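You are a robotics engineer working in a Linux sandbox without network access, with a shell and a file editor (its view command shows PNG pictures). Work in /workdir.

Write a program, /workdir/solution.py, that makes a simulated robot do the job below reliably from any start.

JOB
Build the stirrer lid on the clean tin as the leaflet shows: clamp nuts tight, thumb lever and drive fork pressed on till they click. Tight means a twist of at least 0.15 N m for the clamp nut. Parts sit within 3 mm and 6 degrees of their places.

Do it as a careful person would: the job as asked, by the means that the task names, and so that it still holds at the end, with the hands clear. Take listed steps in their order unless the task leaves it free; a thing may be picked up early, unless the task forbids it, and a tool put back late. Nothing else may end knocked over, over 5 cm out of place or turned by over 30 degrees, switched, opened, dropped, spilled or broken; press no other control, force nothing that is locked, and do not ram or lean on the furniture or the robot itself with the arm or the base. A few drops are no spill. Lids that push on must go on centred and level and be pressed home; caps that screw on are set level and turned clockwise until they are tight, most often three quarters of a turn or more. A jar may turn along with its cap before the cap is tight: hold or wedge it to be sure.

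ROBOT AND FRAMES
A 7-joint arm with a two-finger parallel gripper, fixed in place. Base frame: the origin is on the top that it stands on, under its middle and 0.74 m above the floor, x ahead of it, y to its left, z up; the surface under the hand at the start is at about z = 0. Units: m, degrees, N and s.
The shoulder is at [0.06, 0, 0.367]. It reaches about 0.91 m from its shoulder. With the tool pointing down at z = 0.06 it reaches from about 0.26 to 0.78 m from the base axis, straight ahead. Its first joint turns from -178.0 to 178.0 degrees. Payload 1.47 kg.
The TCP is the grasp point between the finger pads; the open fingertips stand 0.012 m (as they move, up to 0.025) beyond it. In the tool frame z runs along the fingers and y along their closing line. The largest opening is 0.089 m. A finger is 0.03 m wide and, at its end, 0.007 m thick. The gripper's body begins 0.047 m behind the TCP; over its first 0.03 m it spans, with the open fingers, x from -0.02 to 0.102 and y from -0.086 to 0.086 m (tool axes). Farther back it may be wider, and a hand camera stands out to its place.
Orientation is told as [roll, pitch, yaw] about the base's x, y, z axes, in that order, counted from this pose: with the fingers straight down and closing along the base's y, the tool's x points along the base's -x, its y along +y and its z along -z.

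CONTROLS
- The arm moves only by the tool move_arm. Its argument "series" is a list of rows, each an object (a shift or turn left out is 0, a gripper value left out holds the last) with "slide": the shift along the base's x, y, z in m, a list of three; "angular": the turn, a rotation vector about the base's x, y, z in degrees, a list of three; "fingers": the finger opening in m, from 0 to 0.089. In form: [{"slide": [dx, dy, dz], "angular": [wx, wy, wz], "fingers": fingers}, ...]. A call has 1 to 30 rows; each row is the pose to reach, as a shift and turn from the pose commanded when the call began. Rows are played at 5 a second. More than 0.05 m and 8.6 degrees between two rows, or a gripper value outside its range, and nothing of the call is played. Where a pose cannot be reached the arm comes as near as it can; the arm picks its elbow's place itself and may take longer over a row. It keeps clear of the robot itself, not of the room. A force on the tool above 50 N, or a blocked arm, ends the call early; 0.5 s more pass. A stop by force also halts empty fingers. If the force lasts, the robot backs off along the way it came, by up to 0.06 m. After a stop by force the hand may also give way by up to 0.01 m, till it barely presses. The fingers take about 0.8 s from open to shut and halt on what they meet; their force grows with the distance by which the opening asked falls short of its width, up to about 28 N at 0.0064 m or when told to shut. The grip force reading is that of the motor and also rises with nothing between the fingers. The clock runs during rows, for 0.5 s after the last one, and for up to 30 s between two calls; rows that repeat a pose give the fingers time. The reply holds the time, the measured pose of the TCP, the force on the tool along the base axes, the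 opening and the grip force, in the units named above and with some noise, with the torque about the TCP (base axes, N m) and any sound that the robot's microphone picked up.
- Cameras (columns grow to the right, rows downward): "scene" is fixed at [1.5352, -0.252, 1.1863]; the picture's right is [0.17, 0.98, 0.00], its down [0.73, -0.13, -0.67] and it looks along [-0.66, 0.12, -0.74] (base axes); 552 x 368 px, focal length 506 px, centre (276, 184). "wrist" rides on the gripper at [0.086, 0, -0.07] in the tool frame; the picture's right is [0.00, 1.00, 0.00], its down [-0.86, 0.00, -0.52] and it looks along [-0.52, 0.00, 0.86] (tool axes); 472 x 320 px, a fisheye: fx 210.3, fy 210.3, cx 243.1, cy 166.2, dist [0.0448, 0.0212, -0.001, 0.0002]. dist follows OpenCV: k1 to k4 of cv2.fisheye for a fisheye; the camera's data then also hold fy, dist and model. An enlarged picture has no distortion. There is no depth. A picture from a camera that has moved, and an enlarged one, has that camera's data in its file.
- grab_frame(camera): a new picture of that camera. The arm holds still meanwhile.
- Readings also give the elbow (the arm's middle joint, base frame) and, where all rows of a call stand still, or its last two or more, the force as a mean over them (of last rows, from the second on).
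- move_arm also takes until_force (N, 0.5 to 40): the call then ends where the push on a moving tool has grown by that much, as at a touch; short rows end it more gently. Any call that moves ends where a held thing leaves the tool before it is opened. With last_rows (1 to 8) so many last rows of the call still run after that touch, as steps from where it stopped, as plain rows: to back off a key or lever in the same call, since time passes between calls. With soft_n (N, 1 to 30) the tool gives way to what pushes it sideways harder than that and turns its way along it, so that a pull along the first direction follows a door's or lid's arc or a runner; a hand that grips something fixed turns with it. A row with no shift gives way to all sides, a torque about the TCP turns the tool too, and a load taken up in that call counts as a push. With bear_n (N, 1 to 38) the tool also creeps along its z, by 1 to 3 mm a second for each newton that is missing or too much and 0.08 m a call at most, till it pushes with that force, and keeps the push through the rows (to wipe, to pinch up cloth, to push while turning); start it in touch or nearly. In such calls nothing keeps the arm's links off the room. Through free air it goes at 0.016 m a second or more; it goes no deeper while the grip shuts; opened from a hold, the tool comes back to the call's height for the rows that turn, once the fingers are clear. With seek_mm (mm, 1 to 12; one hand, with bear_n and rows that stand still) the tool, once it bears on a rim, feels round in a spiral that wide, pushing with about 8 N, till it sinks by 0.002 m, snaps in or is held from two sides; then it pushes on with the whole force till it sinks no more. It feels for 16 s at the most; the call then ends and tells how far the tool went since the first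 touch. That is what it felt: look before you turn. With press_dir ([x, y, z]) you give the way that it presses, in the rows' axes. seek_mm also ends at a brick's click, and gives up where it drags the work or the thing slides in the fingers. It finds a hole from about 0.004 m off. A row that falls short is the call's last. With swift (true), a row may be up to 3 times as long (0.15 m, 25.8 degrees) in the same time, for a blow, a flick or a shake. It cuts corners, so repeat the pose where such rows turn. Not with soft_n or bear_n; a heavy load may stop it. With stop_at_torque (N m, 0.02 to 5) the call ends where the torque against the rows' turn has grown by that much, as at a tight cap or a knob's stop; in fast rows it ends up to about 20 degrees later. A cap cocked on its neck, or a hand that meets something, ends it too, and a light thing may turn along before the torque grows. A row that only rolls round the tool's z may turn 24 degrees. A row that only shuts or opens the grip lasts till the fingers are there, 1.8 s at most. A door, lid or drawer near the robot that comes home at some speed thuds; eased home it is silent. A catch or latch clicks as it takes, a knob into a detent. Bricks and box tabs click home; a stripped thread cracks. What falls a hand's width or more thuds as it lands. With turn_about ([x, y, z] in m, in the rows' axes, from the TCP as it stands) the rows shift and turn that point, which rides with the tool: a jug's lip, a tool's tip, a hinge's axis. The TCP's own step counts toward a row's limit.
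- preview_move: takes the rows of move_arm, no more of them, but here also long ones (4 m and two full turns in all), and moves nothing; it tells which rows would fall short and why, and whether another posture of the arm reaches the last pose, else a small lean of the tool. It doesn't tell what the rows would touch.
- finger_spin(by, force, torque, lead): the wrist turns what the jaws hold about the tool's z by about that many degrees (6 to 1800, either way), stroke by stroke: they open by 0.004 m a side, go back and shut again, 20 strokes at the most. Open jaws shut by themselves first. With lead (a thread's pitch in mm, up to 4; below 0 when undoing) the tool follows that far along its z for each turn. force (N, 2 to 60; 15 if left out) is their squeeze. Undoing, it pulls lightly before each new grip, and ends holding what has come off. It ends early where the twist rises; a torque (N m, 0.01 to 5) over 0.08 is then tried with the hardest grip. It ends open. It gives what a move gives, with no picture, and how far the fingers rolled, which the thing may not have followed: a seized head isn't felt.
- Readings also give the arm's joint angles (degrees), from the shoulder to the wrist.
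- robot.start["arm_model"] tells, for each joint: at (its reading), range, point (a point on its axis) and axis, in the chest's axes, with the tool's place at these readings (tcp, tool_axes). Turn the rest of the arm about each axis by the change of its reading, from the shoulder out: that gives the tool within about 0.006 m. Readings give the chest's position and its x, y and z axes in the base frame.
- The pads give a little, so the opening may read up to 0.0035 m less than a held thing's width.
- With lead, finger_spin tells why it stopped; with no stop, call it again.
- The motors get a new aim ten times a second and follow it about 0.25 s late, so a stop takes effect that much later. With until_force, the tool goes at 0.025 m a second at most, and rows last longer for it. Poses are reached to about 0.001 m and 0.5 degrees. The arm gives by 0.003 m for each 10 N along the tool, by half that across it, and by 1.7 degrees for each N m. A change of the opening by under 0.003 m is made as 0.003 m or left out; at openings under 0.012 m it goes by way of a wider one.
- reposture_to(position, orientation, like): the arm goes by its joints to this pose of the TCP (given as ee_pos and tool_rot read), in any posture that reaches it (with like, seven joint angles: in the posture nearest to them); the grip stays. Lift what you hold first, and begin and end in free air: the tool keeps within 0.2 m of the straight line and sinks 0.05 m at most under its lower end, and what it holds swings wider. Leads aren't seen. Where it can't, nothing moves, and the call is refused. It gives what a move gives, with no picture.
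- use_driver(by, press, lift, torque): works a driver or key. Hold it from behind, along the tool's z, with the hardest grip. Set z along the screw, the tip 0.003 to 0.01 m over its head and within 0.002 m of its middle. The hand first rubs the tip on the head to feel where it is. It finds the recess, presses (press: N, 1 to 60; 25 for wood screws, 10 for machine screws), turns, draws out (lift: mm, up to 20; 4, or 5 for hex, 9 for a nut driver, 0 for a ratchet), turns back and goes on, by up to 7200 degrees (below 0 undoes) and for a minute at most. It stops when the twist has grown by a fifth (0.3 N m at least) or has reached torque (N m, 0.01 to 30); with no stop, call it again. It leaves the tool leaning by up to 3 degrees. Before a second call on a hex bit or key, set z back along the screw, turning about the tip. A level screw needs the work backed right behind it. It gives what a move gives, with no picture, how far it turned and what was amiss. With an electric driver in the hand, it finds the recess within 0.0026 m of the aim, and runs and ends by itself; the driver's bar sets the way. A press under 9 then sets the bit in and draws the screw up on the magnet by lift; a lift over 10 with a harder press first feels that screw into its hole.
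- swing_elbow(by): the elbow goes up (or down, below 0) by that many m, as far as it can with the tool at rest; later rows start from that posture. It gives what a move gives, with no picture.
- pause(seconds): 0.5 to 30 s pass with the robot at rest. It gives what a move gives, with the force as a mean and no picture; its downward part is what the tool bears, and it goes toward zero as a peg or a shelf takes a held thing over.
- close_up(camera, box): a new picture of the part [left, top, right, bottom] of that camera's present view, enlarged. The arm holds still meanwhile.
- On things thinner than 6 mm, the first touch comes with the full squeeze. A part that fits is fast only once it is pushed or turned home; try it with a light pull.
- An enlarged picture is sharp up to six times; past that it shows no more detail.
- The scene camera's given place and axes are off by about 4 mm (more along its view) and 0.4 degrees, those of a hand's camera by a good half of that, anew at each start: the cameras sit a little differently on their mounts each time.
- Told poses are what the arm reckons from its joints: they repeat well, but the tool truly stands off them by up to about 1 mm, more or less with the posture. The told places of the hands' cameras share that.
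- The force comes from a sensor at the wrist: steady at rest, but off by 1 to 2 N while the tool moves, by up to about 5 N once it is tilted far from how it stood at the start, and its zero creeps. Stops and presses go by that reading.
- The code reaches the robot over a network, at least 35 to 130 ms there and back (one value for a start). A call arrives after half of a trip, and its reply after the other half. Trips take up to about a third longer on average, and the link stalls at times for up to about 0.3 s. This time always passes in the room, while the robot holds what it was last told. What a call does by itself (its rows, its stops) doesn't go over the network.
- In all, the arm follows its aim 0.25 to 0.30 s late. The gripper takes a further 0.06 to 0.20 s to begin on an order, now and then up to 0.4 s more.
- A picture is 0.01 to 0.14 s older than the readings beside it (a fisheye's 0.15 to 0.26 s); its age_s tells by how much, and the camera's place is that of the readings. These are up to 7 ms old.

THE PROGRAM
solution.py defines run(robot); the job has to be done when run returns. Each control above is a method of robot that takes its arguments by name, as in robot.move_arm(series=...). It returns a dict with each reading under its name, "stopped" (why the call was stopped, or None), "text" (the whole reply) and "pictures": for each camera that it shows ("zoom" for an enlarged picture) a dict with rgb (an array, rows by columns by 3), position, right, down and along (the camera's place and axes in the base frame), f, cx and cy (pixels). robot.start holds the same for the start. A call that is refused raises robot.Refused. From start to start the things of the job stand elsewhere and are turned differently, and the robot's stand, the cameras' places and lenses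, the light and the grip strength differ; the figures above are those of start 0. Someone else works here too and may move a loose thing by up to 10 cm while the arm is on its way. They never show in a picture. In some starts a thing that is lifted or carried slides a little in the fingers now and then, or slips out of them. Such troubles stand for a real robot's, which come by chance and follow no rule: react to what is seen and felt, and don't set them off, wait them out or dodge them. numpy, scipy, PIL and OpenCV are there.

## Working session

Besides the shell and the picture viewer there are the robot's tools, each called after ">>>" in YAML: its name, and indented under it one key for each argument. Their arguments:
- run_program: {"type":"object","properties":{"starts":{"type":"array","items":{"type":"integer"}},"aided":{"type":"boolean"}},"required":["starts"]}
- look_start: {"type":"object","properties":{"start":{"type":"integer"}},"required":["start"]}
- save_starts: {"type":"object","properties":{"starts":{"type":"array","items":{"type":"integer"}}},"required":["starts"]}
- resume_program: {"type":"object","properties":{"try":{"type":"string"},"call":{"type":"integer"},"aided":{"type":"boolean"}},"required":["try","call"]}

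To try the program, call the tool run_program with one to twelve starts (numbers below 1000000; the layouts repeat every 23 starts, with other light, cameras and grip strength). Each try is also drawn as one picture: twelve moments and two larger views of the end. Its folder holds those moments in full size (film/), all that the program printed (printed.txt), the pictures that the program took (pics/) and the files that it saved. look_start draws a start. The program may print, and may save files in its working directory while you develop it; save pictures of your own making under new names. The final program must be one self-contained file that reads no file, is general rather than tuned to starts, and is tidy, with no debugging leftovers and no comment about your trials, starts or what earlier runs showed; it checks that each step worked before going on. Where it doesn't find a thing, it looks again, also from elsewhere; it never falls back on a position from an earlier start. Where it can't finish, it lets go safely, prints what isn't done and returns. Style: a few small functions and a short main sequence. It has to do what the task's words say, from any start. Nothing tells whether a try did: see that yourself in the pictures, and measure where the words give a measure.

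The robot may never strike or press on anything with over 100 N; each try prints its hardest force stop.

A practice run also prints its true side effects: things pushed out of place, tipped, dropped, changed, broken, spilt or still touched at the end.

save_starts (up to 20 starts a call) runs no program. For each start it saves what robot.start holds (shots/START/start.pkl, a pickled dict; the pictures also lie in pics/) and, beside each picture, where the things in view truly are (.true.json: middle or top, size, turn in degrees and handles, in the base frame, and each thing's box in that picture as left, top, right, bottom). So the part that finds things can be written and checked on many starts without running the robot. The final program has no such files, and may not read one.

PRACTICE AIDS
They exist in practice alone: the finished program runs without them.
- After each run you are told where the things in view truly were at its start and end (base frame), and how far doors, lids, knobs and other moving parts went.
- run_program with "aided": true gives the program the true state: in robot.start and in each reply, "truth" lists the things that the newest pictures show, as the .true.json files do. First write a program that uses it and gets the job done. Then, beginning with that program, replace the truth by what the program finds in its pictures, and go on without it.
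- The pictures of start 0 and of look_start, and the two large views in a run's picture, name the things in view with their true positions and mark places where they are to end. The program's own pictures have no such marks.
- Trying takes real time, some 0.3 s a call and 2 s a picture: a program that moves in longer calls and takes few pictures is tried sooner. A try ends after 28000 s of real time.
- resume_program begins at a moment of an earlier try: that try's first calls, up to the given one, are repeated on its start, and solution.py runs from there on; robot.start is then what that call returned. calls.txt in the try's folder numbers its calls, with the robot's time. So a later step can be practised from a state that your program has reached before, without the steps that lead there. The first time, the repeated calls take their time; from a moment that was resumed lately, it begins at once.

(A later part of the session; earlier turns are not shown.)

```bash
cd /workdir && cat src/c_vision.py && cat t_survey.py
```

```text
# ---------------------------------------------------------------- seeing

@dataclass
class Camera:
    """What is learnt about the hand camera: its true pose seen from the told one, and the tint of the table."""
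    mount: np.ndarray = field(default_factory=pose)
    white: np.ndarray = field(default_factory=lambda: np.zeros(2, np.float32))


class Picture:
    """A flat picture from the hand camera; its channels are brightness, red over green and green over blue, as logarithms."""

    def __init__(self, logs, told, camera, focal, centre, tool, opening):
        self.told, self.camera, self.focal, self.centre = told, camera, focal, centre
        self.tool, self.opening = tool, opening
        logs = cv2.GaussianBlur(logs, (0, 0), 0.8)
        self.image = np.dstack([logs.mean(2), -np.diff(logs, axis=2)])

    @property
    def pose(self):
        return self.told @ self.camera.mount

    @property
    def eye(self):
        return self.pose[:3, 3]

    def project(self, points):
        seen = carry(inv(self.pose), points)
        return seen[..., :2] / np.maximum(seen[..., 2:], 1) * self.focal + self.centre

    def sample(self, pixels):
        """The colours at a table of pixels, with the table as white; not a number outside."""
        colours = cv2.remap(self.image, pixels.astype(np.float32), None, cv2.INTER_LINEAR, borderValue=(np.nan,) * 3)
        return colours - np.r_[np.float32(0), self.camera.white]

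    def frames(self, points):
        pixels = self.project(points)
        return ((pixels > 3) & (pixels < np.subtract(self.image.shape[1::-1], 4))).all(1)

    def shows(self, points, others):
        """Which points lie in the picture, with neither the fingers nor other things in front."""
        shown, back, eye = self.frames(points), inv(self.tool), self.eye
        shown[shown] = ~finger_shape(round(self.opening) + 2).hides(carry(back, points[shown]), carry(back, eye))
        for other in others:
            near = shown & (norm(np.cross(unit(points - eye), other.middle - eye), axis=1) < other.kind.shape.radius)
            if near.any():
                shown[near] = ~other.hides(points[near], eye)
        return shown

    @lru_cache(1)
    def clues(self, kind, shrink):
        """At a smaller scale: eight maps of how clear an edge lies in each direction, and one of the kind's paint."""
        small = cv2.resize(self.image, None, fx=1 / shrink, fy=1 / shrink, interpolation=cv2.INTER_AREA)
        small[..., 1:] -= self.camera.white
        dy, dx = (np.nan_to_num(slope, copy=False) for slope in np.gradient(kind.contrast(small), axis=(0, 1)))
        xx, xy, yy = (cv2.GaussianBlur((a * b).sum(2), (0, 0), 0.8) for a, b in [(dx, dx), (dx, dy), (dy, dy)])
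        maps = np.repeat(np.float32(kind.paint(small))[None], 9, 0)
        for layer, angle in enumerate(np.arange(8, dtype=np.float32) * np.pi / 4):
            clear = np.maximum((xx - yy) * np.cos(angle) + 2 * xy * np.sin(angle), 0) / (xx + yy + 0.03 ** 2)
            maps[layer] = cv2.GaussianBlur(clear * clear, (0, 0), 0.8)
        maps[:, [0, -1]] = maps[..., [0, -1]] = -1  # the border stands for all that is outside
        return maps

    def find_edges(self, kind, points, tangents, reach):
        """For edge points: the way across each, how far that way an edge is seen, how clear it is, and a pixel's size."""
        across, pixels = unit(np.cross(points - self.eye, tangents)), self.project(points)
        normal, along = (self.project(points + 0.01 * way) - pixels for way in (across, tangents))
        size = 0.01 / (norm(normal, axis=1) + 1e-9)
        reach = max(2, reach / np.median(size))
        steps = np.arange(-2 * round(reach) - 3, 2 * round(reach) + 4) / 2
        lines = pixels[:, None] + steps[:, None] * unit(normal)[:, None]
        profile = kind.contrast(sum(self.sample(lines + k * unit(along)[:, None]) for k in (-1.5, 0, 1.5)) / 3)
        slope = np.nan_to_num(norm(profile[:, 2:] - profile[:, :-2], axis=2))
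        before, here, after, steps = slope[:, :-2], slope[:, 1:-1], slope[:, 2:], steps[2:-2]
        merit = np.sqrt(here) * np.exp(-(steps / reach) ** 2) * (here > after) * (here >= before)
        best = np.arange(len(points)), merit.argmax(1)
        shift = steps[best[1]] + 0.25 * (before - after)[best] / np.minimum((before - 2 * here + after)[best], -1e-9)
        clear = np.clip((here[best] - 0.02) / 0.06, 0, 1) * (merit[best] > 0)
        return across, np.where(clear > 0, shift, 0) * size, clear, size


def seen_edges(thing, picture, others):
    """The thing's edge points and directions, in its own frame, that the picture should show."""
    if not picture.frames(thing.points).any():
        return np.zeros((2, 0, 3))
    points, tangents = thing.kind.shape.edges(carry(inv(thing.pose), picture.eye))
    shown = picture.shows(carry(thing.pose, points), [other for other in others if other is not thing])
    return points[shown], tangents[shown]


def painted(thing, pictures, others, tolerance=22):
    """How much of the thing's outline is filled with its colour."""
    core, marks = carry(thing.pose, thing.kind.shape.core), [[0.5]]
    for picture in pictures:
        points = core[picture.shows(core, [other for other in others if other is not thing])]
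        if len(points):
            marks.append(thing.kind.paint(picture.sample(picture.project(points)[None]), tolerance)[0])
    return np.concatenate(marks).mean()


ON_TABLE = (20, 20, 0.5, 0.2, 0.2, 20)


def fit(thing, pictures, others, reach, spread=ON_TABLE, frame=None, mount_spread=(0,) * 6):
    """Moves the thing till its edges lie on those in the pictures, and scores the match from 0 to 1.

    The spreads tell how far the thing (along and about the frame's axes) and the camera may be from where they are thought."""
    stiffness, camera = 0.1 / (np.r_[spread, mount_spread] + 1e-4) ** 2, pictures[0].camera
    frame = pose(thing.middle) if frame is None else frame
    start, axes, mount, change = inv(frame) @ thing.pose, frame[:3, :3], camera.mount, np.zeros(12)
    for turn, reach in enumerate(np.geomspace(reach, 0.6, 8)):
        if turn in (0, 4):
            views = [(picture, *seen_edges(thing, picture, others)) for picture in pictures]
            views = [view for view in views if len(view[1]) > 10]
        H, g, marks = np.diag(stiffness), -stiffness * change, []
        for picture, points, tangents in views:
            points, R = carry(thing.pose, points), picture.pose[:3, :3]
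            across, shift, clear, size = picture.find_edges(thing.kind, points, tangents @ thing.pose[:3, :3].T, reach)
            J = np.hstack([across @ axes, np.radians(np.cross(points - carry(frame, change[:3]), across)) @ axes,
                           -across @ R, -np.radians(np.cross(points - picture.eye, across)) @ R])
            weight = clear / (1 + (shift / np.maximum(0.5 * reach, size)) ** 2) ** 2 / np.maximum(size / 0.4, 1) ** 2
            weight *= min(1, 30 / len(points))
            H, g = H + J.T @ (J * weight[:, None]), g + J.T @ (weight * shift)
            marks.append(clear * np.exp(-0.5 * (shift / np.maximum(0.35, 0.8 * size)) ** 2))
        change += np.linalg.solve(H, g)
        thing.pose = frame @ pose(change[:3], change[3:6]) @ start
        camera.mount = mount @ pose(change[6:9], change[9:])
    thing.score = sum(map(np.sum, marks)) / (sum(map(len, marks)) + 0.1 * len(thing.kind.shape.points))
    thing.score *= painted(thing, pictures, others, 70) > 0.2  # in a deep shadow the hue is unsure
    return thing.score


def best_fit(thing, poses, pictures, others, spread, frame=None):
    """A copy of the thing, fitted from whichever of the poses leads to the best match."""
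    trials, others = [Thing(thing.kind, T) for T in poses], [other for other in others if other is not thing]
    return max(trials, key=lambda trial: fit(trial, pictures, others, 3, spread, frame))


@lru_cache(None)
def sketch(shape, direction):
    """Some of the edges that are seen from a direction, which is given in whole numbers."""
    points, tangents = shape.edges(shape.middle + unit(np.array(direction) + 0.01) * max(300, 4 * shape.radius))
    some = np.random.default_rng(0).permutation(len(points))[:64]
    return points[some], tangents[some]


def sweep(kind, turns, spots, picture, shrink):
    """For such a thing at some neighbouring spots in each of the turns: the match, and the share that is in the picture."""
    maps, spot, core = picture.clues(kind, shrink), spots.mean(0), kind.shape.core[:16]
    height, width = maps.shape[1:]
    lens = np.c_[np.eye(3, 2) * picture.focal, np.r_[picture.centre + 0.5, shrink]] / shrink @ inv(picture.pose)[:3]
    shifts, results = np.float32(lens[:, :3] @ (spots - spot).T)[:, None], []
    turns = pose(spot) @ turns
    for T, toward in zip(lens @ turns, unit((inv(turns) @ np.r_[picture.eye, 1])[:, :3] - kind.shape.middle)):
        points, tangents = sketch(kind.shape, tuple(np.round(4 * toward)))
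        seen, ahead = carry(T, np.vstack([points, core])), tangents @ T[:, :3].T
        along = ahead * seen[:len(points), 2:] - seen[:len(points)] * ahead[:, 2:]
        layers = np.full((len(seen), 1), 8, np.int32)
        layers[:len(points), 0] = np.round(np.arctan2(along[:, 1], along[:, 0]) / np.pi * 8 + 4) % 8
        x, y, z = shifts + np.float32(seen).T[..., None]
        u, v = (np.clip(a / np.maximum(z, 1), 0, size - 1).astype(np.int32) for a, size in [(x, width), (y, height)])
        edges, paint = np.split(maps.take((layers * height + v) * width + u), [len(points)])
        results.append([np.maximum(edges, 0).mean(0) * np.abs(paint).mean(0) ** 2, (edges >= 0).mean(0)])
    return np.transpose(results, (1, 2, 0))


def promising(kind, points, picture, shrink, window):
    """Which points have the kind's paint near them and, if it is grey, crossing edges."""
    def near(layer, size):
        return cv2.blur(np.maximum(picture.clues(kind, shrink)[layer], 0), (size, size))

    framed, good = picture.frames(points), near(8, 5) > 0.3
    if kind.hue is None:
        crossing = [np.minimum(near(layer, 2 * window), near(layer + 4, 2 * window)) > 0.018 for layer in range(4)]
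        good = np.any(crossing, 0) & (near(8, window) > 0.7)
    u, v = (picture.project(points[framed]) / shrink - 0.5).astype(int).T
    framed[framed] = good[v, u]
    return framed


def guesses(kind, rest, pictures, others, area, count, floor):
    """The likeliest poses of such a thing at rest in an area of the table given by two corners, and how far off they may be.

    With a relief as the floor, it may also lie on top of that."""
    low, high = np.array(area, float) * (1, 1, 0)
    girth = norm(carry(rest, kind.shape.points)[:, :2], axis=1).max()
    step = np.clip(girth / 13, 2, 8)
    spots = np.stack(np.meshgrid(*map(np.arange, low[:2], high[:2], (step, step)), 0), -1).reshape(-1, 3)
    if floor:
        spots = np.vstack([spots, (spots + Z * floor.under(spots, 3)[:, None])[floor.under(spots, 3) > 3]])
    lift = Z * min(carry(rest, kind.shape.middle)[2], 25)
    yaws = np.arange(0, 360 / (kind.fold if abs(rest[2, 2]) > 0.99 else 1), min(10, 100 * step / girth))
    turns = np.array([turned(Z, yaw) @ rest for yaw in yaws])
    scales = [picture.focal / norm((low + high) / 2 - picture.eye) for picture in pictures]
    shrinks = [max(1, round(step * scale / 2.6)) for scale in scales]
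    likely = np.array([promising(kind, spots + lift, picture, shrink, round(girth * scale / shrink))
                       for picture, scale, shrink in zip(pictures, scales, shrinks)])
    spots, likely = spots[likely.any(0)], likely[:, likely.any(0)]
    framed, shown = np.array([(p.frames(spots + lift), p.shows(spots + lift, others)) for p in pictures]).transpose(1, 0, 2)
    keep = (likely & shown).sum(0) > 0.6 * shown.sum(0)
    spots, open_to = spots[keep], (shown | ~framed)[:, keep]
    sums, cells = np.zeros((2, len(spots), len(turns))), np.floor(spots[:, :2] / max(120, 2 * girth)) @ (1000, 1)
    for (picture, shrink, here), cell in itertools.product(zip(pictures, shrinks, open_to), np.unique(cells)):
        group = here & (cells == cell)
        if any(picture.frames(spots[group] + girth * way / 2).any() for way in (X, -X, Y, -Y)):
            sums[:, group] += sweep(kind, turns, spots[group], picture, shrink)
    scores, best = sums[0] / (sums[1] + 0.4), []
    while len(best) < count and scores.max(initial=0) > 0.02:
        spot, turn = np.unravel_index(scores.argmax(), scores.shape)
        best.append(pose(spots[spot]) @ turns[turn])
        scores[np.ix_(norm(spots - spots[spot], axis=1) < 4 * step, np.cos(np.radians(yaws - yaws[turn])) > 0.8)] = 0
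        scores[norm(spots - spots[spot], axis=1) < girth] *= 0.8
    return best, step


def overlap(thing, other):
    """Whether two things would lie in each other."""
    return any(np.mean(a.kind.shape.distance(carry(inv(a.pose) @ b.pose, b.kind.shape.core)) < 0) > 0.1
               for a, b in [(thing, other), (other, thing)])


def surroundings(thing, margin, pictures, others):
    """The colours seen on the level on which the thing lies, a margin away from it."""
    points = thing.points
    ring = np.unique(np.argmax(points[:, :2] @ outline(np.ones(3), 1, 0.1)[0][:, :2].T, 0))
    ring = points[ring] + margin * unit((points[ring] - thing.middle) * (1, 1, 0))
    ring[:, 2] = points[:, 2].min()
    return np.vstack([p.sample(p.project(ring)[None])[0, p.shows(ring, [thing, *others])] for p in pictures])


def on_table(thing, pictures, others):
    """How far what lies round the thing has the table's grey, and not the colour of the floor."""
    return np.r_[KINDS["jig"].paint(surroundings(thing, 10, pictures, others)), 0.5].mean()


def search(kind, pictures, others, area, count, fallen=False):
    """Up to so many things of a kind in the area, the best matches first. Fallen ones may lie anyhow, and on other things."""
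    trials, found = [], []
    floor = Relief([other for other in others if other.kind.name != "leaflet"]) if fallen else None
    for rest in kind.rests if fallen else [kind.rests[kind.usual]]:
        poses, step = guesses(kind, rest, pictures, others, area, 2 + 3 * count, floor)
        for T in poses:
            trials.append(trial := Thing(kind, T))
            fit(trial, pictures, others, 1.3 * step)
            trial.score *= painted(trial, pictures, others) * on_table(trial, pictures, others)
    for thing in sorted(trials, key=lambda trial: -trial.score):
        if len(found) < count and not any(overlap(thing, other) for other in [*found, *others]):
            found.append(thing)
    return found
"""rebuilds the overview of a run from its saved close-ups: t_survey.py run_dir state_dir"""
from devlib import *
import os, core as C
from core import *
from PIL import Image
C.say = lambda *a: None
def overview(d, start, n=5):
    files = iter(sorted(glob.glob(d + '/pics/*_zoom.png'), key=lambda f: int(os.path.basename(f).split('_')[0])))
    class R:
        def close_up(s, **k):
            f = next(files); j = json.load(open(f[:-3] + 'json')); j['rgb'] = np.array(Image.open(f))[..., :3]; return {'pictures': {'zoom': j}}
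    R.start = start; b = Bench(R()); pics = []
    for _ in range(n):
        p = b.arm.photo((-0.62, -0.92), (0.62, 0.42), 770); p.tool = p.told @ inv(CAMERA); pics.append(p)
    return b, pics
def survey(b, pics):
    b.overview = lambda *a: pics
    jig, pics = b.find_jig(); b.things.append(jig)
    for kind in list(KINDS.values())[1:]:
        b.things += search(kind, pics, b.things, TABLE_AREA, kind.count)
if __name__ == '__main__':
    b, pics = overview(sys.argv[1], pickle.load(open(sys.argv[2] + '/st0.pkl', 'rb'))['start']); survey(b, pics)
    for t in b.things[1:]: print(t.kind.name, round(float(t.score), 2), r1(t.middle), round(yaw(t.pose)))
    cv2.imwrite('tmp/a.png', np.hstack([draw(p, b.things, 0.45) for p in pics[1:4]])[..., ::-1])
```

```bash
cd /workdir && cat src/g_job.py
```

```text
# ---------------------------------------------------------------- handling

FIRM = 1.5, 1, 0.1, 0.5, 1, 0.7  # how far off a thing may sit in the hand: level along the pads, across them, and upward
SLID = 0.15, 1, 5, 0.5, 5, 0.7
ON_TIN = 1, 1, 0.3, 0.1, 0.1, 0.7
AROUND = 0 * X, X, Y, -X, -Y


def see_face(lever, picture):
    """The lever has the same outline upside down; only its ribs tell which face is turned to the camera."""
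    facing = lever.pose[:3, 2] @ unit(picture.eye - lever.middle)
    line = carry(lever.pose, np.linspace((46, 0, 5.75), (68, 0, 5.75), 50) + 6 * np.sign(facing) * Z)
    if abs(facing) > 0.3 and picture.shows(line, []).all():
        ribbed = np.abs(np.diff(picture.sample(picture.project(line)[None])[0, :, 0])).mean() > 0.1
        if ribbed != (facing > 0):
            lever.pose = lever.pose @ pose(Z * 11.5, OVERTURNED)


def see_closely(bench, thing, pictures, reach):
    """Measures where the thing lies; it may be a little way off from where it seemed, or end for end."""
    starts = [pose(thing.middle + 4 * way, Z * angle) @ pose(-thing.middle) @ thing.pose for way in AROUND for angle in (0, 180)]
    fit(thing, pictures, bench.things, reach)
    if (other := best_fit(thing, starts, pictures, bench.things, ON_TABLE)).score > thing.score + 0.04:
        say("OTHER", p6(inv(thing.pose) @ other.pose), round(other.score, 2))
        thing.pose, thing.score = other.pose, other.score
    if thing.score < SURE:
        bench.lose(thing, "is not where it was")
    if thing.kind.name == "lever":
        see_face(thing, pictures[0])


def close_on(bench, thing, move):
    """Looks at the thing from close by and shuts the fingers on it."""
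    arm, planned, pictures, bench.grasp = bench.arm, Thing(thing.kind, thing.pose), [], move.grasp
    bench.travel(raised(thing.pose @ move.grasp, 45), move.width + 2 * GAP)
    for height, reach in [(26, 5), (8, 2)]:
        pictures.append(bench.picture(thing.points, 10))
        see_closely(bench, thing, pictures, reach)
        if norm(thing.middle - planned.middle) > 4 or norm(turn_of(thing.pose @ inv(planned.pose))) > 60:
            raise Setback(f"the {thing.kind.name} lies otherwise than it seemed")
        bench.move(raised(thing.pose @ move.grasp, height), 10)
    if bench.move(thing.pose @ move.grasp, 2, touch=5):
        bench.lose(thing, "cannot be reached as it seemed")
    arm.grip(0)
    bench.width = move.width


def take(bench, thing, move):
    """Grips the thing and lifts it a little, and out from under the plate of the robot's stand."""
    arm = bench.arm
    close_on(bench, thing, move)
    if abs(arm.opening + 1 - move.width) > 3:
        arm.grip(move.width + 2 * GAP)
        bench.lose(thing, "was missed by the grip")
    bench.held, bench.hold = thing, inv(move.grasp)
    bench.check()
    see_hold(bench, bench.picture(thing.points, 10), carried=False)
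    bench.move(raised(arm.aim, 25), 6)
    if Relief(bench.all("stand")).under(thing.points, 8).any():
        relief, shifts = Relief(bench.without(thing)), [gone * way for gone in (15, 30, 50, 80) for way in COMPASS]
        bench.move(pose(max(shifts, key=lambda shift: relief.room(thing.points + shift, 10) > 0)) @ arm.aim, 6, touch=5)


def see_hold(bench, picture, carried=True):
    """Measures how the thing sits in the hand. A carried one may have slid down or swung."""
    thing, tool = bench.held, bench.arm.pose
    pinch = pose(carry(tool, Z * 18), Z * np.degrees(np.arctan2(-tool[0, 1], tool[1, 1])))
    slips = [pinch @ pose(-drop * Z, swing * Y) @ inv(pinch) @ thing.pose for drop in (0, -4, 4, 8, 13) for swing in (0, -8, 8)]
    fit(thing, [picture], bench.things, 3, FIRM, pinch)
    if carried and (slid := best_fit(thing, slips, [picture], bench.things, SLID, pinch)).score > max(thing.score + 0.045, SURE):
        say("SLID", p6(inv(pinch) @ slid.pose @ inv(thing.pose) @ pinch), round(slid.score, 2))
        thing.pose = slid.pose
    bench.hold = inv(tool) @ thing.pose


def release(bench, opening=None):
    bench.held = None
    bench.arm.grip(opening or bench.width + 2 * GAP - 1)
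    bench.move(raised(bench.arm.aim, 30), 8)


def set_down(bench, end):
    """Leaves the held thing on the table, or lets it go over it."""
    thing = bench.held
    bench.travel(raised(end @ inv(bench.hold), 25))
    see_hold(bench, bench.picture(thing.points, 10))
    bench.move(raised(end @ inv(bench.hold), 5), 10)
    bench.move(raised(end @ inv(bench.hold), -3), 0.7, touch=3)
    thing.pose = end
    release(bench)
    if thing.points[:, 2].min() > 1:
        bench.forget(thing)


def drag(bench, thing):
    """Pulls a thing out of a place where it cannot be gripped properly; it may turn on the way."""
    move = drag_move(bench.model, bench.table, bench.things, thing)
    if not move:
        bench.lose(thing, "cannot be gripped")
    close_on(bench, thing, move)
    bench.move(raised(move.end @ move.grasp, 1), 5, touch=8)
    thing.pose = bench.arm.pose @ inv(move.grasp)
    release(bench)
    bench.forget(thing)


def parking(bench, thing, relief):
    """The poses in which a thing can be left out of the way, and their costs."""
    ends, costs = stations(free_spots(bench.model, bench.table, relief, thing), relief, thing.kind.shape, thing.kind.rests)
    if not len(ends):
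        raise Setback(f"there is no room for the {thing.kind.name}")
    return ends, costs


def put_away(bench):
    """Leaves the held thing on a free spot, rather not where the hand has just met trouble."""
    thing, relief = bench.held, Relief(bench.without(bench.held))
    ends, costs = parking(bench, thing, relief)
    tools, widths = ends @ inv(bench.hold), np.full(len(ends), bench.width)
    costs = costs + rough_cost(bench.model, tools, widths) + 5 * (norm(ends[:, :3, 3] - thing.middle, axis=1) < 50)
    best = np.argsort(costs)[:100]
    costs = costs[best] + close_cost(bench.model, relief, tools[best], widths[best], {})
    set_down(bench, ends[best[costs.argmin()]])


# ---------------------------------------------------------------- the job

@dataclass
class Step:
    """A part goes to its place on the seat. Entry and stop are the heights over that place at which it begins to engage,
    and down to which it slides under a light push; the finish brings it home from there."""
    part: str
    seat: str
    place: np.ndarray
    entry: float
    stop: float = 0
    finish: object = None
    push: float = 4
    slack: float = 1.2  # this far short of the stop it is surely engaged
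    fastens: object = None  # the step of the part that this one holds down

    def goals(self, bench):
        """The poses that the part may have in the end."""
        fold = KINDS[self.part].fold
        return np.array([bench.all(self.seat)[0].pose @ self.place @ turned(Z, 360 * k / fold) for k in range(fold)])

    def goal(self, bench, like):
        return min(self.goals(bench), key=lambda T: norm(T[:3, :3] - like[:3, :3]))

    def height(self, bench, thing):
        """How high the thing is over the place."""
        return thing.pose[2, 3] - self.goals(bench)[0, 2, 3]

    def skew(self, bench):
        """How far the mounted part is turned on its seat."""
        like = self.mounted(bench).pose
        return turn_of(inv(self.goal(bench, like)) @ like)[2]

    def mounted(self, bench):
        """The part that has been put there, if any."""
        place = self.goals(bench)[0, :2, 3]
        return next((thing for thing in bench.all(self.part) if not thing.loose and norm(thing.pose[:2, 3] - place) < 15), None)


def make_room(bench, step):
    """Moves away the loose things that the hand could hardly get at once this part is in its place."""
    placed = Thing(KINDS[step.part], step.goals(bench)[0])
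    for thing in bench.things:
        if thing.loose and thing.kind.pinches and thing.kind is not placed.kind and Relief([placed]).under(thing.points, 68).any():
            later, grasps = Relief([*bench.things, placed]), grasps_of(thing.kind)
            chance = best_move(bench.model, (later, later), grasps, thing.pose, thing.pose[None], [0])
            if not chance or chance.cost > 6:
                if move := best_move(bench.model, (Relief(bench.things), later), grasps, thing.pose, *parking(bench, thing, later)):
                    take(bench, thing, move)
                    set_down(bench, move.end)


def fetch(bench, step):
    """Gets a loose part into the hand so that it can go to its place; tells the pose it is to have there."""
    kind, goals = KINDS[step.part], step.goals(bench)
    poses, widths, costs = grasps_of(kind)
    costs = costs + sum(2.0 * (np.sum(poses[:, :3, :3] * T[:3, :3], (1, 2)) > 2.95) for T in bench.shunned)
    fitting = (poses[:, 2, 2] < -0.999) & (norm(poses[:, :2, 3], axis=1) < 0.5) | (step.part != "nut")
    for tries in range(9):
        while len(bench.all(step.part)) < kind.count:
            bench.find(kind)
        plans = [(next_move(bench.model, bench.table, bench.things, thing, goals, (poses, widths, costs), fitting, tries), thing)
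                 for thing in bench.all(step.part) if thing.loose]
        move, thing = min(plans, key=lambda plan: plan[0].cost if plan[0] else np.inf)
        if not move:
            drag(bench, thing)
            continue
        take(bench, thing, move)
        if np.abs(goals - move.end).sum((1, 2)).min() == 0:
            return move.end
        set_down(bench, move.end)
    raise Setback(f"the {step.part} does not come upright")


def line_up(bench, step, like):
    """Brings the held part just over its place by sight, with a first look from the side."""
    thing, seat, relief, pictures = bench.held, bench.all(step.seat)[0], Relief(bench.without(bench.held)), []

    def over(height, aside=0):
        return raised(step.goal(bench, like), step.entry + height) @ inv(bench.hold) @ pose(aside * Y)

    lift = 25 + max(8 - bench.room(relief, np.array([over(25, aside) for aside in (0, 12, 25)])).min(), 0)
    bench.travel(over(lift, 25))
    for height in (lift, 10, 3):
        wanted = carry(step.goal(bench, like), thing.kind.shape.points)
        around = seat.points[norm(seat.points - wanted.mean(0), axis=1) < 40]
        pictures.append(bench.picture(np.vstack([thing.points, wanted, around]), 8))
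        fit(seat, pictures, bench.things, 2, ON_TIN)
        see_hold(bench, pictures[-1])
        if relief.room(carry(over(-step.entry + step.stop), PALM_SKIN), 2) < 0:
            raise Setback(f"the {step.part} has swung in the fingers")
        bench.move(over(height), 10)


def lower(bench, step):
    """Lowers the held part by feel as far as a light push takes it."""
    arm, free = bench.arm, bench.arm.force[2]

    def way_left():
        return step.height(bench, bench.held) - step.stop

    for _ in range(3):
        bench.move(raised(arm.aim, -way_left() - 4), 1.2, touch=step.push)
        say("height", round(way_left(), 1))
        if (before := way_left()) < step.slack:
            return
        bench.check(arm.feel())
        say("felt", round(way_left(), 1), r1((inv(step.goal(bench, bench.held.pose)) @ bench.held.pose)[:2, 3]))
        if norm((bench.held.pose - step.goals(bench)[0])[:2, 3]) > 7:
            raise Setback(f"the {step.part} has slipped past its place")
        if way_left() < max(step.slack, 2.5):
            return
        if way_left() > before - 1.5:
            break
    bench.move(raised(arm.aim, 2))
    if arm.force[2] > free - 1.2:
        raise Setback(f"the {step.part} does not go in")
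    bench.move(raised(arm.aim, -2))  # it pulls at its seat, so it has caught


def see_lid(bench, pictures):
    """Measures anew where the lid sits in its play on the tin; what is mounted on it has gone along."""
    lid = bench.all("lid")[0]
    seen = best_fit(lid, [pose(1.5 * way) @ lid.pose for way in AROUND], pictures, bench.things, ON_TIN)
    say("  lid", p6(inv(lid.pose) @ seen.pose), round(seen.score, 2))
    for thing in filter(None, [step.mounted(bench) for step in STEPS if step.seat == "lid"]):
        thing.pose = seen.pose @ inv(lid.pose) @ thing.pose
    lid.pose = seen.pose


def see_neighbours(bench, step, pictures):
    """Measures anew what may have moved in this step: the seal, and the clamp under a nut."""
    if step is not SEALING and SEALING.mounted(bench):
        fit(SEALING.mounted(bench), pictures, bench.things, 2, MOUNTED)
    if step.fastens:
        clamp, goal = step.fastens.mounted(bench), step.fastens.goals(bench)[0]
        seen = best_fit(clamp, [goal @ turned(Z, yaw) for yaw in (-5, 0, 5)], pictures, bench.things, (1, 1, 0.5, 0.5, 0.5, 8))
        clamp.pose = seen.pose if seen.score > SURE else clamp.pose
        say("SKEW", round(step.fastens.skew(bench), 1), round(seen.score, 2))


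def look_at_build(bench, toward):
    """Pictures of all that is on the tin, from two sides that have a view of a point."""
    top = raised(bench.all("jig")[0].pose, 160)
    points = np.vstack([toward, carry(top, 65 * np.array([X, Y, -X, -Y, Z / 2]) - 20 * Z)])
    return bench.two_pictures(points, (top[:3, 3] + toward[toward[:, 2].argmax()]) / 2, 175, 515)


def inspect(bench, step):
    """Looks at the mounted part, in doubt more than once; tells how high it stands over its place."""
    thing = step.mounted(bench)
    for _ in range(3):
        pictures = look_at_build(bench, thing.points)
        if step.seat == "lid":
            see_lid(bench, pictures)
        goal = step.goal(bench, thing.pose)
        starts = [thing.pose, *(raised(goal, height) for height in {0, 3, step.stop, step.entry})]
        starts += [thing.pose @ turned(Z, yaw) for yaw in (-35, -20, -9, 9, 20, 35) if thing.kind.fold != ROUND]
        seen = best_fit(thing, starts, pictures, bench.things, MOUNTED)
        shift, turn = (inv(goal) @ seen.pose)[:3, 3], turn_of(inv(goal) @ seen.pose) * (1, 1, thing.kind.fold != ROUND)
        say("INSPECT", step.part, r1(shift), r1(turn), round(seen.score, 2))
        if seen.score > SURE and norm(shift[:2]) < 2.7 and norm(turn) < 5.8 and shift[2] < step.stop + 3:
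            thing.pose = goal @ pose(shift, turn * Z)
            watch(bench, pictures)
            see_neighbours(bench, step, pictures)
            return shift[2]
    if thing.fast:
        return step.height(bench, thing)
    if seen.score <= SURE:
        bench.lose(thing, "is not seen in its place")
    thing.pose, thing.loose = seen.pose, True
    raise Setback(f"the {step.part} does not sit right")


def upright_tool(bench, frame, opening):
    """The easier of the two upright tool poses that have the fingertips at the frame and close along its y."""
    tools = np.array([frame @ pose(Z * fingertip(opening), Z * angle) @ DOWN for angle in (0, 180)])
    joints, reached = bench.model.postures(tools)
    return tools[np.argmin(np.abs(joints[:, 6]) + 9 * ~reached)]


def press(bench, step, top, opening=0, yaw=90, down_to=0):
    """Pushes straight down on the part's top with the fingertips, harder and harder, till it clicks or is that far down."""
    arm, thing = bench.arm, step.mounted(bench)
    home = upright_tool(bench, step.goals(bench)[0] @ pose(Z * top, Z * yaw), opening)
    bench.travel(raised(home, step.height(bench, thing) + 22), opening)
    free, clicks = arm.force, arm.clicks
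    bench.move(raised(home, down_to - 3), 2, touch=4)
    while arm.clicks == clicks and (push := arm.force - free)[2] < 39:
        before = (arm.pose - home)[:3, 3]
        stopped = arm.line(pose((0.1 * push - 0.25 * before) * (1, 1, 0) - 2 * Z) @ arm.aim, 1)
        height = (arm.pose - home)[2, 3]
        say("push", r1((arm.pose - home)[:3, 3]), r1(arm.force - free))
        if stopped or height < (down_to or -4) or (opening and before[2] - 0.4 < height < 1.2):
            break
    thing.pose = raised(step.goal(bench, thing.pose), max((arm.pose - home)[2, 3], 0))
    arm.line(raised(pose((arm.pose - home)[:3, 3]) @ home, 1), 1.5)
    if opening:
        arm.grip(opening + 6)
    bench.move(raised(arm.aim, 45))


def press_seal(bench, step):
    """Shut fingertips keep the seal level till the shaft is nearly through it; the rest goes astride the shaft."""
    if step.height(bench, step.mounted(bench)) > 26:
        press(bench, step, 14, down_to=25)
    press(bench, step, 14, opening=12.5, yaw=0)
    step.mounted(bench).fast = True


def click_on(bench, step, top):
    """Presses the part on unless it has clicked already; one that will not click is to be set on afresh."""
    thing = step.mounted(bench)
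    for _ in range(2):
        if not bench.arm.clicks:
            press(bench, step, top)
    thing.fast, thing.loose = bench.arm.clicks > 0, bench.arm.clicks == 0
    if thing.loose:
        raise Setback(f"the {step.part} does not click")


def straighten(bench, frame, width):
    """Pinches the part at the frame, where it is so wide, so that it turns into line."""
    tool = upright_tool(bench, frame, width)
    bench.travel(raised(tool, 15), width + 11)
    if not bench.move(tool, 2, touch=5):
        bench.arm.grip(0)
    release(bench, width + 11)


def press_fork(bench, step):
    """The fork turns freely on the shaft till it has clicked, so it is set straight first."""
    if abs(step.skew(bench)) > 2 and not bench.arm.clicks:
        straighten(bench, raised(step.goals(bench)[0], step.height(bench, step.mounted(bench)) + 13), 14)
    click_on(bench, step, 18.9)


def surround_nut(bench, step, twist):
    """Lowers the open fingers round the nut, with the last joint at this angle."""
    tool = pose(np.r_[step.goals(bench)[0, :2, 3], step.mounted(bench).pose[2, 3] + 18.5 + FINGERTIP]) @ DOWN
    tool = tool @ turned(Z, twist - np.degrees(bench.model.postures(tool)[0][0, 6]))
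    bench.travel(raised(tool, 20), 29)
    if bench.move(tool, 2, touch=5):
        raise Setback("the hand met the nut")


def square(bench, step):
    """Sets the clamp under the nut straight by its outer end; a nut that is down is eased first."""
    if step.height(bench, step.mounted(bench)) < 2:
        surround_nut(bench, step, 90)
        bench.arm.grip(0)
        bench.arm.roll(-200, -0.5, step=10)
        release(bench, 29)
    straighten(bench, step.fastens.goals(bench)[0] @ pose((28, 0, 4.5)), 16)


def screw(bench, step):
    """Runs the nut down stroke by stroke on a straight clamp, and then tightens it in small steps."""
    arm, nut = bench.arm, step.mounted(bench)
    if abs(step.fastens.skew(bench)) > 1.5:
        square(bench, step)
    surround_nut(bench, step, -150)
    idle, twists = [], []
    while len(idle) < 13:
        idle.append(arm.reply["ft_torque"][2])
        arm.grip(0)
        if arm.opening < 17:
            arm.grip(29)
            bench.lose(nut, "is not on its stud")
        if arm.roll(280, 0.8, stop_at_torque=0.1):
            break
        arm.grip(29)
        arm.roll(-280, step=23.5)
    while len(twists) < 9 and np.sum(np.array(twists) > 0.19) < 2:
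        arm.roll(4, step=2)
        twists.append(arm.reply["ft_torque"][2] - np.mean(idle))
    say("twists", len(idle), r1(np.array(twists) * 100))
    release(bench, 29)
    if np.sort(twists)[-2:].mean() < 0.16:
        nut.fast, nut.loose = max(twists) >= 0.07, max(twists) < 0.07
        raise Setback("the nut is not tight")
    nut.pose = step.goal(bench, nut.pose)


MOUNTED = 2, 2, 3, 2, 2, 4
SEALING = Step("seal", "lid", pose(Z * 32.5), 38, 34, press_seal, push=8)
CLAMPING = [Step("clamp", "lid", T @ pose((44, 0, 14.8)), 22.2, slack=5) for T in STUDS]
STEPS = [Step("paddle", "jig", pose(Z * 12), 120),
         Step("lid", "jig", pose(Z * 124.5), 70),
         SEALING,
         *CLAMPING,
         *[Step("nut", "lid", clamp.place @ pose(Z * 12), 10.2, 6, screw, fastens=clamp) for clamp in CLAMPING],
         Step("slide", "lid", pose((-45.6, 0, 20)), 4.5),
         Step("spring", "lid", pose((61.9, 0, 25.5)), 10, slack=3.5),
         Step("lever", "lid", pose((30, 0, 44)), 9, 1.5, partial(click_on, top=11.5), slack=2.7),
         Step("fork", "lid", pose(Z * 59.5), 11.5, 1.5, press_fork, slack=3)]


def build(bench, step):
    """Does what is still to do of one step, and checks it."""
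    if not step.mounted(bench):
        if step.part == "lid":
            make_room(bench, step)
        line_up(bench, step, fetch(bench, step))
        lower(bench, step)
        bench.held.loose, bench.held.fast = False, step.part == "nut" or bench.arm.clicks > 0
        release(bench)
    height, thing = inspect(bench, step), step.mounted(bench)
    if step.finish:
        step.finish(bench, step)
        height = inspect(bench, step)
    if height > 2.3:
        thing.loose = not thing.fast
        raise Setback(f"the {step.part} stands too high")
    if step.fastens and abs(step.fastens.skew(bench)) > 4.5:
        raise Setback("the clamp has turned under its nut")
    if (seal := SEALING.mounted(bench)) and SEALING.height(bench, seal) > 1.3 and step.part != "fork":
        press_seal(bench, SEALING)


def persist(bench, step):
    """Tries a step again after each setback, with another grasp if there is one."""
    bench.shunned, bench.arm.clicks = [], 0
    for _ in range(12):
        try:
            if bench.held:
                put_away(bench)
            return build(bench, step)
        except Setback as setback:
            print(f"Trying again: {setback}.")
            say("SETBACK", setback)
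            bench.shunned.append(bench.grasp)
    raise DeadEnd(f"the {step.part} does not come to its place")


def withdraw(bench):
    """Leaves what the hand may still hold on the table, and takes the hand away."""
    with suppress(Setback):
        if bench.held:
            put_away(bench)
    with suppress(Setback):
        if bench.held:
            bench.move(raised(bench.arm.aim, -bench.held.points[:, 2].min() - 3), 2, touch=3)
            release(bench)
        bench.travel(bench.lookout(*LOOKOUTS[0][:2], 28))


def run(robot):
    bench, left = Bench(robot), list(STEPS)
    try:
        bench.survey()
        while left:
            persist(bench, left[0])
            left.pop(0)
    except Exception as trouble:
        print(f"Giving up: {trouble}. Not done: {', '.join(step.part for step in left)}.")
    withdraw(bench)
```

```bash
cd /workdir && cat src/b_models.py && cat devlib.py
```

```text
FINGERTIP = 25.0  # how far the nearly shut fingertips stand beyond the TCP


def fingertip(opening):
    return FINGERTIP - 56.3 + np.sqrt(56.3 ** 2 - (opening / 2 - 8.5) ** 2)


@lru_cache(None)
def finger_shape(opening):
    """The fingers and their links in the tool frame."""
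    tip, y = fingertip(opening), opening / 2
    fingers = [box(x, (s * (y + y0), s * (y + y1)), z) for s in (-1, 1) for x, y0, y1, z in [
        ((-16, 16), 0, 7, (tip - 41, tip)), ((-8.5, 8.5), 5, 13.5, (tip - 41, tip - 8)),
        ((-15, 15), 1, 19, (-50, tip - 40)), ((-9, 9), 10, 36, (-60, tip - 48))]]
    return Shape(*fingers, box((-9, 9), (-55 - 0.75 * y, 55 + 0.75 * y), (-85, tip - 55)), step=6)


PALM = Shape(box((-28, 35), (-54, 54), (-90, -45), 12), box((-39, 41), (-55, 55), (-155, -90), 20),
             box((-58, -30), (-28, 28), (-122, -77)), rod(45, (-290, -155)), box((35, 90), (-8, 8), (-135, -85)),
             box((-15, 15), (-15, 15), (-28, 4), frame=pose((86, 0, -70), (0, -31, 0))), step=8)
STAND = Shape(box((-137, 137), (-137, 213), (0, 100)), rod(68, (100, 370), 60), rod(35, (100, 900), -100, 165), step=20)
STUDS = [turned(Z, a) for a in (55, 125, -125, -55)]  # seen from the lid's middle, 44 mm out

JIG = Shape(box((-94.5, 115), (-75, 75), (0, 5.5)), rod(60, (5.5, 24)), rod(55.1, (24, 132)),
            rod(51, (12, 132), sign=-1), box((65.6, 77.3), (-19.5, 19.5), (5.5, 130), 1.5),
            *[rod(2.5, (130, 146.5), 71.5, y) for y in (-15, 15)], step=4)
PADDLE = Shape(rod(49.3, (0, 5)), rod(43, (0, 5), sign=-1), rod(7.1, (5, 49)), rod(3.95, (49, 181)),
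               *[box((7, 44.5), (-1, 1), (-19, 19), frame=turned(Z, a) @ pose((0, 0, 25), (20, 0, 0))) for a in (0, 180)],
               step=3)
LID = Shape(rod(50, (0, 10)), rod(57.8, (10, 13.8)), rod(12.75, (13.8, 32.3)), rod(4.45, (0, 32.3), sign=-1),
            box((-72.2, -19.7), (-16.6, 16.6), (13.8, 24.1)), box((-67.8, -23.4), (-13.55, 13.55), (19.9, 24.1), sign=-1),
            box((22.3, 37.5), (-7.6, 7.6), (13.8, 43.6), 1), box((26.3, 33.5), (-3.6, 3.6), (43.6, 52.7)),
            box((51.3, 124.2), (-10.6, 10.6), (10.2, 24.1), 2), rod(2.7, (24.1, 34.6), 61.9),
            *[rod(2.85, (13.8, 36.5), 44, frame=T) for T in STUDS],
            *[box((48, 56), (y - 1.2, y + 1.2), (13.8, 17), frame=T) for T in STUDS for y in (-10.5, 10.5)], step=2.5)
SEAL = Shape(rod(9.9, (0, 13.9)), rod(4.4, (0, 13.9), sign=-1), step=1.3)
CLAMP = Shape(box((-9, 21.8), (-7.85, 7.85), (0, 11.7)), box((15.7, 21.8), (-7.85, 7.85), (-11.7, 0)),
              rod(3.6, (0, 11.7), sign=-1), step=1.6)
NUT = Shape(rod(6.95, (0, 13.5)), rod(10.9, (13.5, 27)), rod(3.1, (0, 11), sign=-1), step=1.3)
SLIDE = Shape(box((-20.5, 20.5), (-11.85, 11.85), (0, 4.6)), box((-6.2, 6.2), (-5.85, 5.85), (4.6, 24), 1.5), step=1.6)
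SPRING = Shape(rod(6.2, (0, 17)), rod(5.2, (0, 17), sign=-1), step=1.3)
LEVER = Shape(box((-9.5, 72.1), (-8.85, 8.85), (0, 11.5), 2), box((-4.4, 4.4), (-4.4, 4.4), (0, 11.5), sign=-1))
FORK = Shape(rod(9, (0, 11)), rod(4.35, (0, 11), sign=-1), box((-23.8, 23.8), (-5.9, 5.9), (11, 18.9)),
             *[box((s * 17.3, s * 23.8), (-4.6, 4.6), (18.9, 29.2)) for s in (-1, 1)], step=1.6)
REST = Shape(box((-100, 100), (-13.5, 13.5), (0, 12)), step=4)
PAGE = pose((0, -96, 1.5), (-29.6, 0, 0))
LEAFLET = Shape(box((-210, 210), (-96, 96), (0, 1.5)), box((-210, 210), (0, 3), (0, 304), frame=PAGE),
                *[box((x + 0.8, x + 99.8), (-0.5, 0), (z + 0.8, z + 87.5), frame=PAGE)
                  for x in (-201.2, -100.6, 0, 100.6) for z in (7.5, 95.8, 184.1)],
                box((105, 196), (-1, 0), (12, 75), frame=PAGE), step=10)


def flats(axis, width, centre, half, cost=0):
    """A place for the pads: the closing direction, the width, and points on the plane midway between the faces."""
    grid = np.stack(np.meshgrid(*[np.linspace(-h, h, 7 if h else 1) for h in half]), -1).reshape(-1, 3)
    return [(axis, width, grid + centre, cost)]


def barrel(radius, centre, half, cost=0, every=15):
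    """Places for the pads on an upright cylinder."""
    return [flats(carry(turned(Z, angle), X), 2 * radius, centre, Z * half, cost)[0] for angle in range(0, 180, every)]


@dataclass(eq=False)
class Kind:
    """A sort of thing. The rests are the turns in which it can lie; from each the hand can bring it to an earlier one."""
    name: str
    shape: Shape
    hue: float = None  # the angle of its tint from red toward yellow; grey things have none
    rests: list = field(default_factory=lambda: [(0, 0, 0)])
    fold: int = 1  # how often in a turn about its z it looks the same
    count: int = 1
    usual: int = 0  # the rest in which it is laid out
    leans: list = ()  # turns from which it tips into the first rest
    shiny: bool = False
    pinches: list = ()

    def __post_init__(self):
        self.rests, self.leans = ([self.laid(pose(turn=turn)) for turn in turns] for turns in (self.rests, self.leans))

    def laid(self, turn):
        """The pose in which it stands on the origin, so turned."""
        points = carry(turn, self.shape.points)
        return pose(-(points.min(0) + points.max(0) * (1, 1, 0)) * (0.5, 0.5, 1)) @ turn

    def contrast(self, colours):
        """The channels in which its edges show best."""
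        if self.shiny:
            return np.dstack([0.4 * colours[..., 0], np.tanh(colours[..., 1:] / 0.7)])
        return colours * np.float32([1.7, 1.3, 1.3])

    def paint(self, colours, tolerance=22):
        """How well each colour suits it, from 0 to 1."""
        red, yellow = np.moveaxis(np.nan_to_num(colours[..., 1:]), -1, 0)
        strength = np.hypot(red, yellow)
        if self.hue is None:
            return np.clip((0.4 - strength) / 0.25, 0, 1)
        off = np.abs((np.degrees(np.arctan2(yellow, red)) - self.hue + 180) % 360 - 180)
        return np.clip((strength - 0.12) / 0.15, 0, 1) * np.clip((tolerance - off) / 10, 0, 1)


ROUND = 24
UPRIGHT, LYING, OVERTURNED, SIDES = (0, 0, 0), (0, -90, 0), (180, 0, 0), [(90, 0, 0), (-90, 0, 0)]
KINDS = {kind.name: kind for kind in [
    Kind("jig", JIG),
    Kind("leaflet", LEAFLET),
    Kind("lid", LID, pinches=barrel(12.9, Z * 25, 6) + flats(Y, 15.6, (30, 0, 34), (6, 0, 8)) + flats(X, 15.6, (30, 0, 37), (0, 6, 5))
         + [pinch for T in STUDS for pinch in barrel(3, carry(T, 44 * X + 29 * Z), 7, 6, 30)]),
    Kind("clamp rest", REST, 58, fold=2),
    Kind("paddle", PADDLE, None, [UPRIGHT, (0, -104.5, 0)], 2, pinches=barrel(4, Z * 165, 13) + barrel(4, Z * 130, 13, 3)),
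    Kind("lever", LEVER, -3, [UPRIGHT, *SIDES, OVERTURNED], leans=[(35, 0, 0), (-35, 0, 0), (78, 0, 0)],
         pinches=flats(Y, 18, (5, 0, 7), (12, 0, 4)) + flats(X, 82, (31.3, 0, 5.7), (0, 6, 5), 3)),
    Kind("seal", SEAL, 180, [UPRIGHT, LYING], ROUND, pinches=barrel(10, Z * 8.5, 4.5)),
    Kind("clamp", CLAMP, 48, [(0, -26, 0), (0, 90, 0), OVERTURNED, *SIDES], count=4, leans=[UPRIGHT],
         pinches=flats(Y, 16, (6, 0, 7.5), (12, 0, 3.5)) + flats(Y, 16, (3, 0, 4), (7, 0, 4), 4)
         + flats(X, 31, (6.4, 0, 6), (0, 7, 5)) + flats(Z, 12, (0, 0, 6), (9, 7, 0))),
    Kind("nut", NUT, 78, [UPRIGHT, LYING, OVERTURNED], ROUND, 4, usual=1, shiny=True, pinches=barrel(11, Z * 22, 5)),
    Kind("slide", SLIDE, None, [UPRIGHT, (107, 0, 0), (0, 126, 0)], 2, leans=[(25, 0, 0), (0, 35, 0)],
         pinches=flats(Y, 12, (0, 0, 17), (5, 0, 6)) + flats(X, 12.5, (0, 0, 17), (0, 4, 6))
         + flats(Y, 24, (0, 0, 2.3), (16, 0, 2), 4) + flats(X, 41, (0, 0, 2.3), (0, 10, 2), 4)),
    Kind("fork", FORK, None, [UPRIGHT, (100.5, 0, 0), OVERTURNED], 2, usual=1,
         pinches=flats(X, 48, (0, 0, 19), (0, 5, 7)) + flats(Y, 18, (0, 0, 7), (0, 0, 4)) + flats(X, 18, (0, 0, 5), (0, 0, 4), 2)),
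    Kind("spring", SPRING, None, [UPRIGHT, LYING], ROUND, pinches=barrel(6.3, Z * 12, 5))]}


@dataclass(eq=False)
class Thing:
    kind: Kind
    pose: np.ndarray
    score: float = 0.0  # how well it matched the pictures
    loose: bool = True  # not yet in its place
    fast: bool = False  # felt to be on its thread or pressed on, so that it must not be pulled

    @property
    def middle(self):
        return carry(self.pose, self.kind.shape.middle)

    @property
    def points(self):
        return carry(self.pose, self.kind.shape.points)

    def hides(self, points, eye):
        back = inv(self.pose)
        return self.kind.shape.hides(carry(back, points), carry(back, eye))
import pickle,json,glob,time,sys
import numpy as np
from mont import mont
def rgb(logim,g=.8): return (255*np.clip((np.exp(np.nan_to_num(logim.astype(np.float32)))-12)/255,0,1)**g).astype(np.uint8)
NAMES={'stirrer paddle':'paddle','stirrer lid':'lid','shaft seal':'seal','rim clamp':'clamp','pouring slide':'slide','lever spring':'spring','clamp nut':'nut','thumb lever':'lever','drive fork':'fork','clamp rest':'rest','leaflet':'leaflet'}
def truth(s):
    L=[]
    for f in sorted(glob.glob(f'/workdir/shots/{s}/pics/*.true.json')):
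        for t in json.load(open(f))['things']:
            if not any(t['centre']==u['centre'] for u in L): L.append(t)
    return [(NAMES.get(t['name'],t['name']),np.array(t['centre'])*1000,t['yaw']) for t in L]
import cv2
def load_over(s):
    import core
    mount=core.Camera()
    return [core.Picture(a[0].astype(np.float32),a[1],mount,*a[3:]) for a in pickle.load(open(f'/workdir/runs/008_start{s}/over.pkl','rb'))]
def draw(p,things,k=1,g=.8,col=(0,255,0)):
    import core
    im=cv2.resize(rgb(logs(p),g),None,fx=k,fy=k,interpolation=cv2.INTER_CUBIC)
    for t in things:
        P,_=core.seen_edges(t,p,things)
        for u in (p.project(core.carry(t.pose,P))+.5)*k-.5: cv2.circle(im,tuple(np.round(u*16).astype(int)),10,col,-1,cv2.LINE_AA,4)
    return im
def yaw(T): return np.degrees(np.arctan2(T[1,0],T[0,0]))

def logs(p):
    m,a,b=np.moveaxis(p.image,-1,0);G=m-(a-b)/3
    return np.dstack([G+a,G,G-b])
def unpack(im):
    if not isinstance(im,bytes): return im.astype(np.float32)
    a=cv2.imdecode(np.frombuffer(im,np.uint8),1).astype(np.float32);a[a==0]=np.nan
    return a/np.float32(63.5)+np.float32((2,-2,-2))
def load_fit(path):
    import core
    im,told,mount,white,focal,centre,tool,opening,name,T0,T1,oth=pickle.load(open(path,'rb'))
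    p=core.Picture(np.zeros((4,4,3),np.float32),told,core.Camera(mount,white),focal,centre,tool,opening);p.image=unpack(im)
    return p,core.Thing(core.KINDS[name],T1),T0,[core.Thing(core.KINDS[n],T) for n,T in oth]
def show(paths,out='/workdir/tmp/a.png',size=520,cols=3,edges=True,g=.65):
    import core
    ims=[]
    for f in paths:
        p,t,T0,oth=load_fit(f);k=size/max(p.image.shape[:2])
        im=cv2.resize(rgb(logs(p),g),None,fx=k,fy=k,interpolation=cv2.INTER_AREA if k<1 else cv2.INTER_CUBIC)
        if edges:
            P,_=core.seen_edges(t,p,oth)
            for u in (p.project(core.carry(t.pose,P))+.5)*k-.5: cv2.circle(im,tuple(np.round(u*16).astype(int)),10,(0,255,0),-1,cv2.LINE_AA,4)
        c=np.zeros((size,size,3),np.uint8);c[:im.shape[0],:im.shape[1]]=im[:size,:size];cv2.putText(c,f.split('/')[-1][:-4],(4,14),0,.5,(255,255,0));ims.append(c)
    while len(ims)%cols:ims.append(ims[0]*0)
    cv2.imwrite(out,np.vstack([np.hstack(ims[i:i+cols]) for i in range(0,len(ims),cols)])[...,::-1])

def offline(path,joints=None):
    import core
    d=pickle.load(open(path,'rb'))
    class R: start=d['start']
    b=core.Bench(R);b.things+=[core.Thing(core.KINDS[n],*a) for n,*a in d['things']];b.table=d['table']
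    if joints is not None:
        b.arm.joints=joints;b.arm.pose=b.arm.aim=b.model.forward(joints[None])[0][0]
    return b
def r1(v): return np.round(np.array(v, float), 1).tolist()
```

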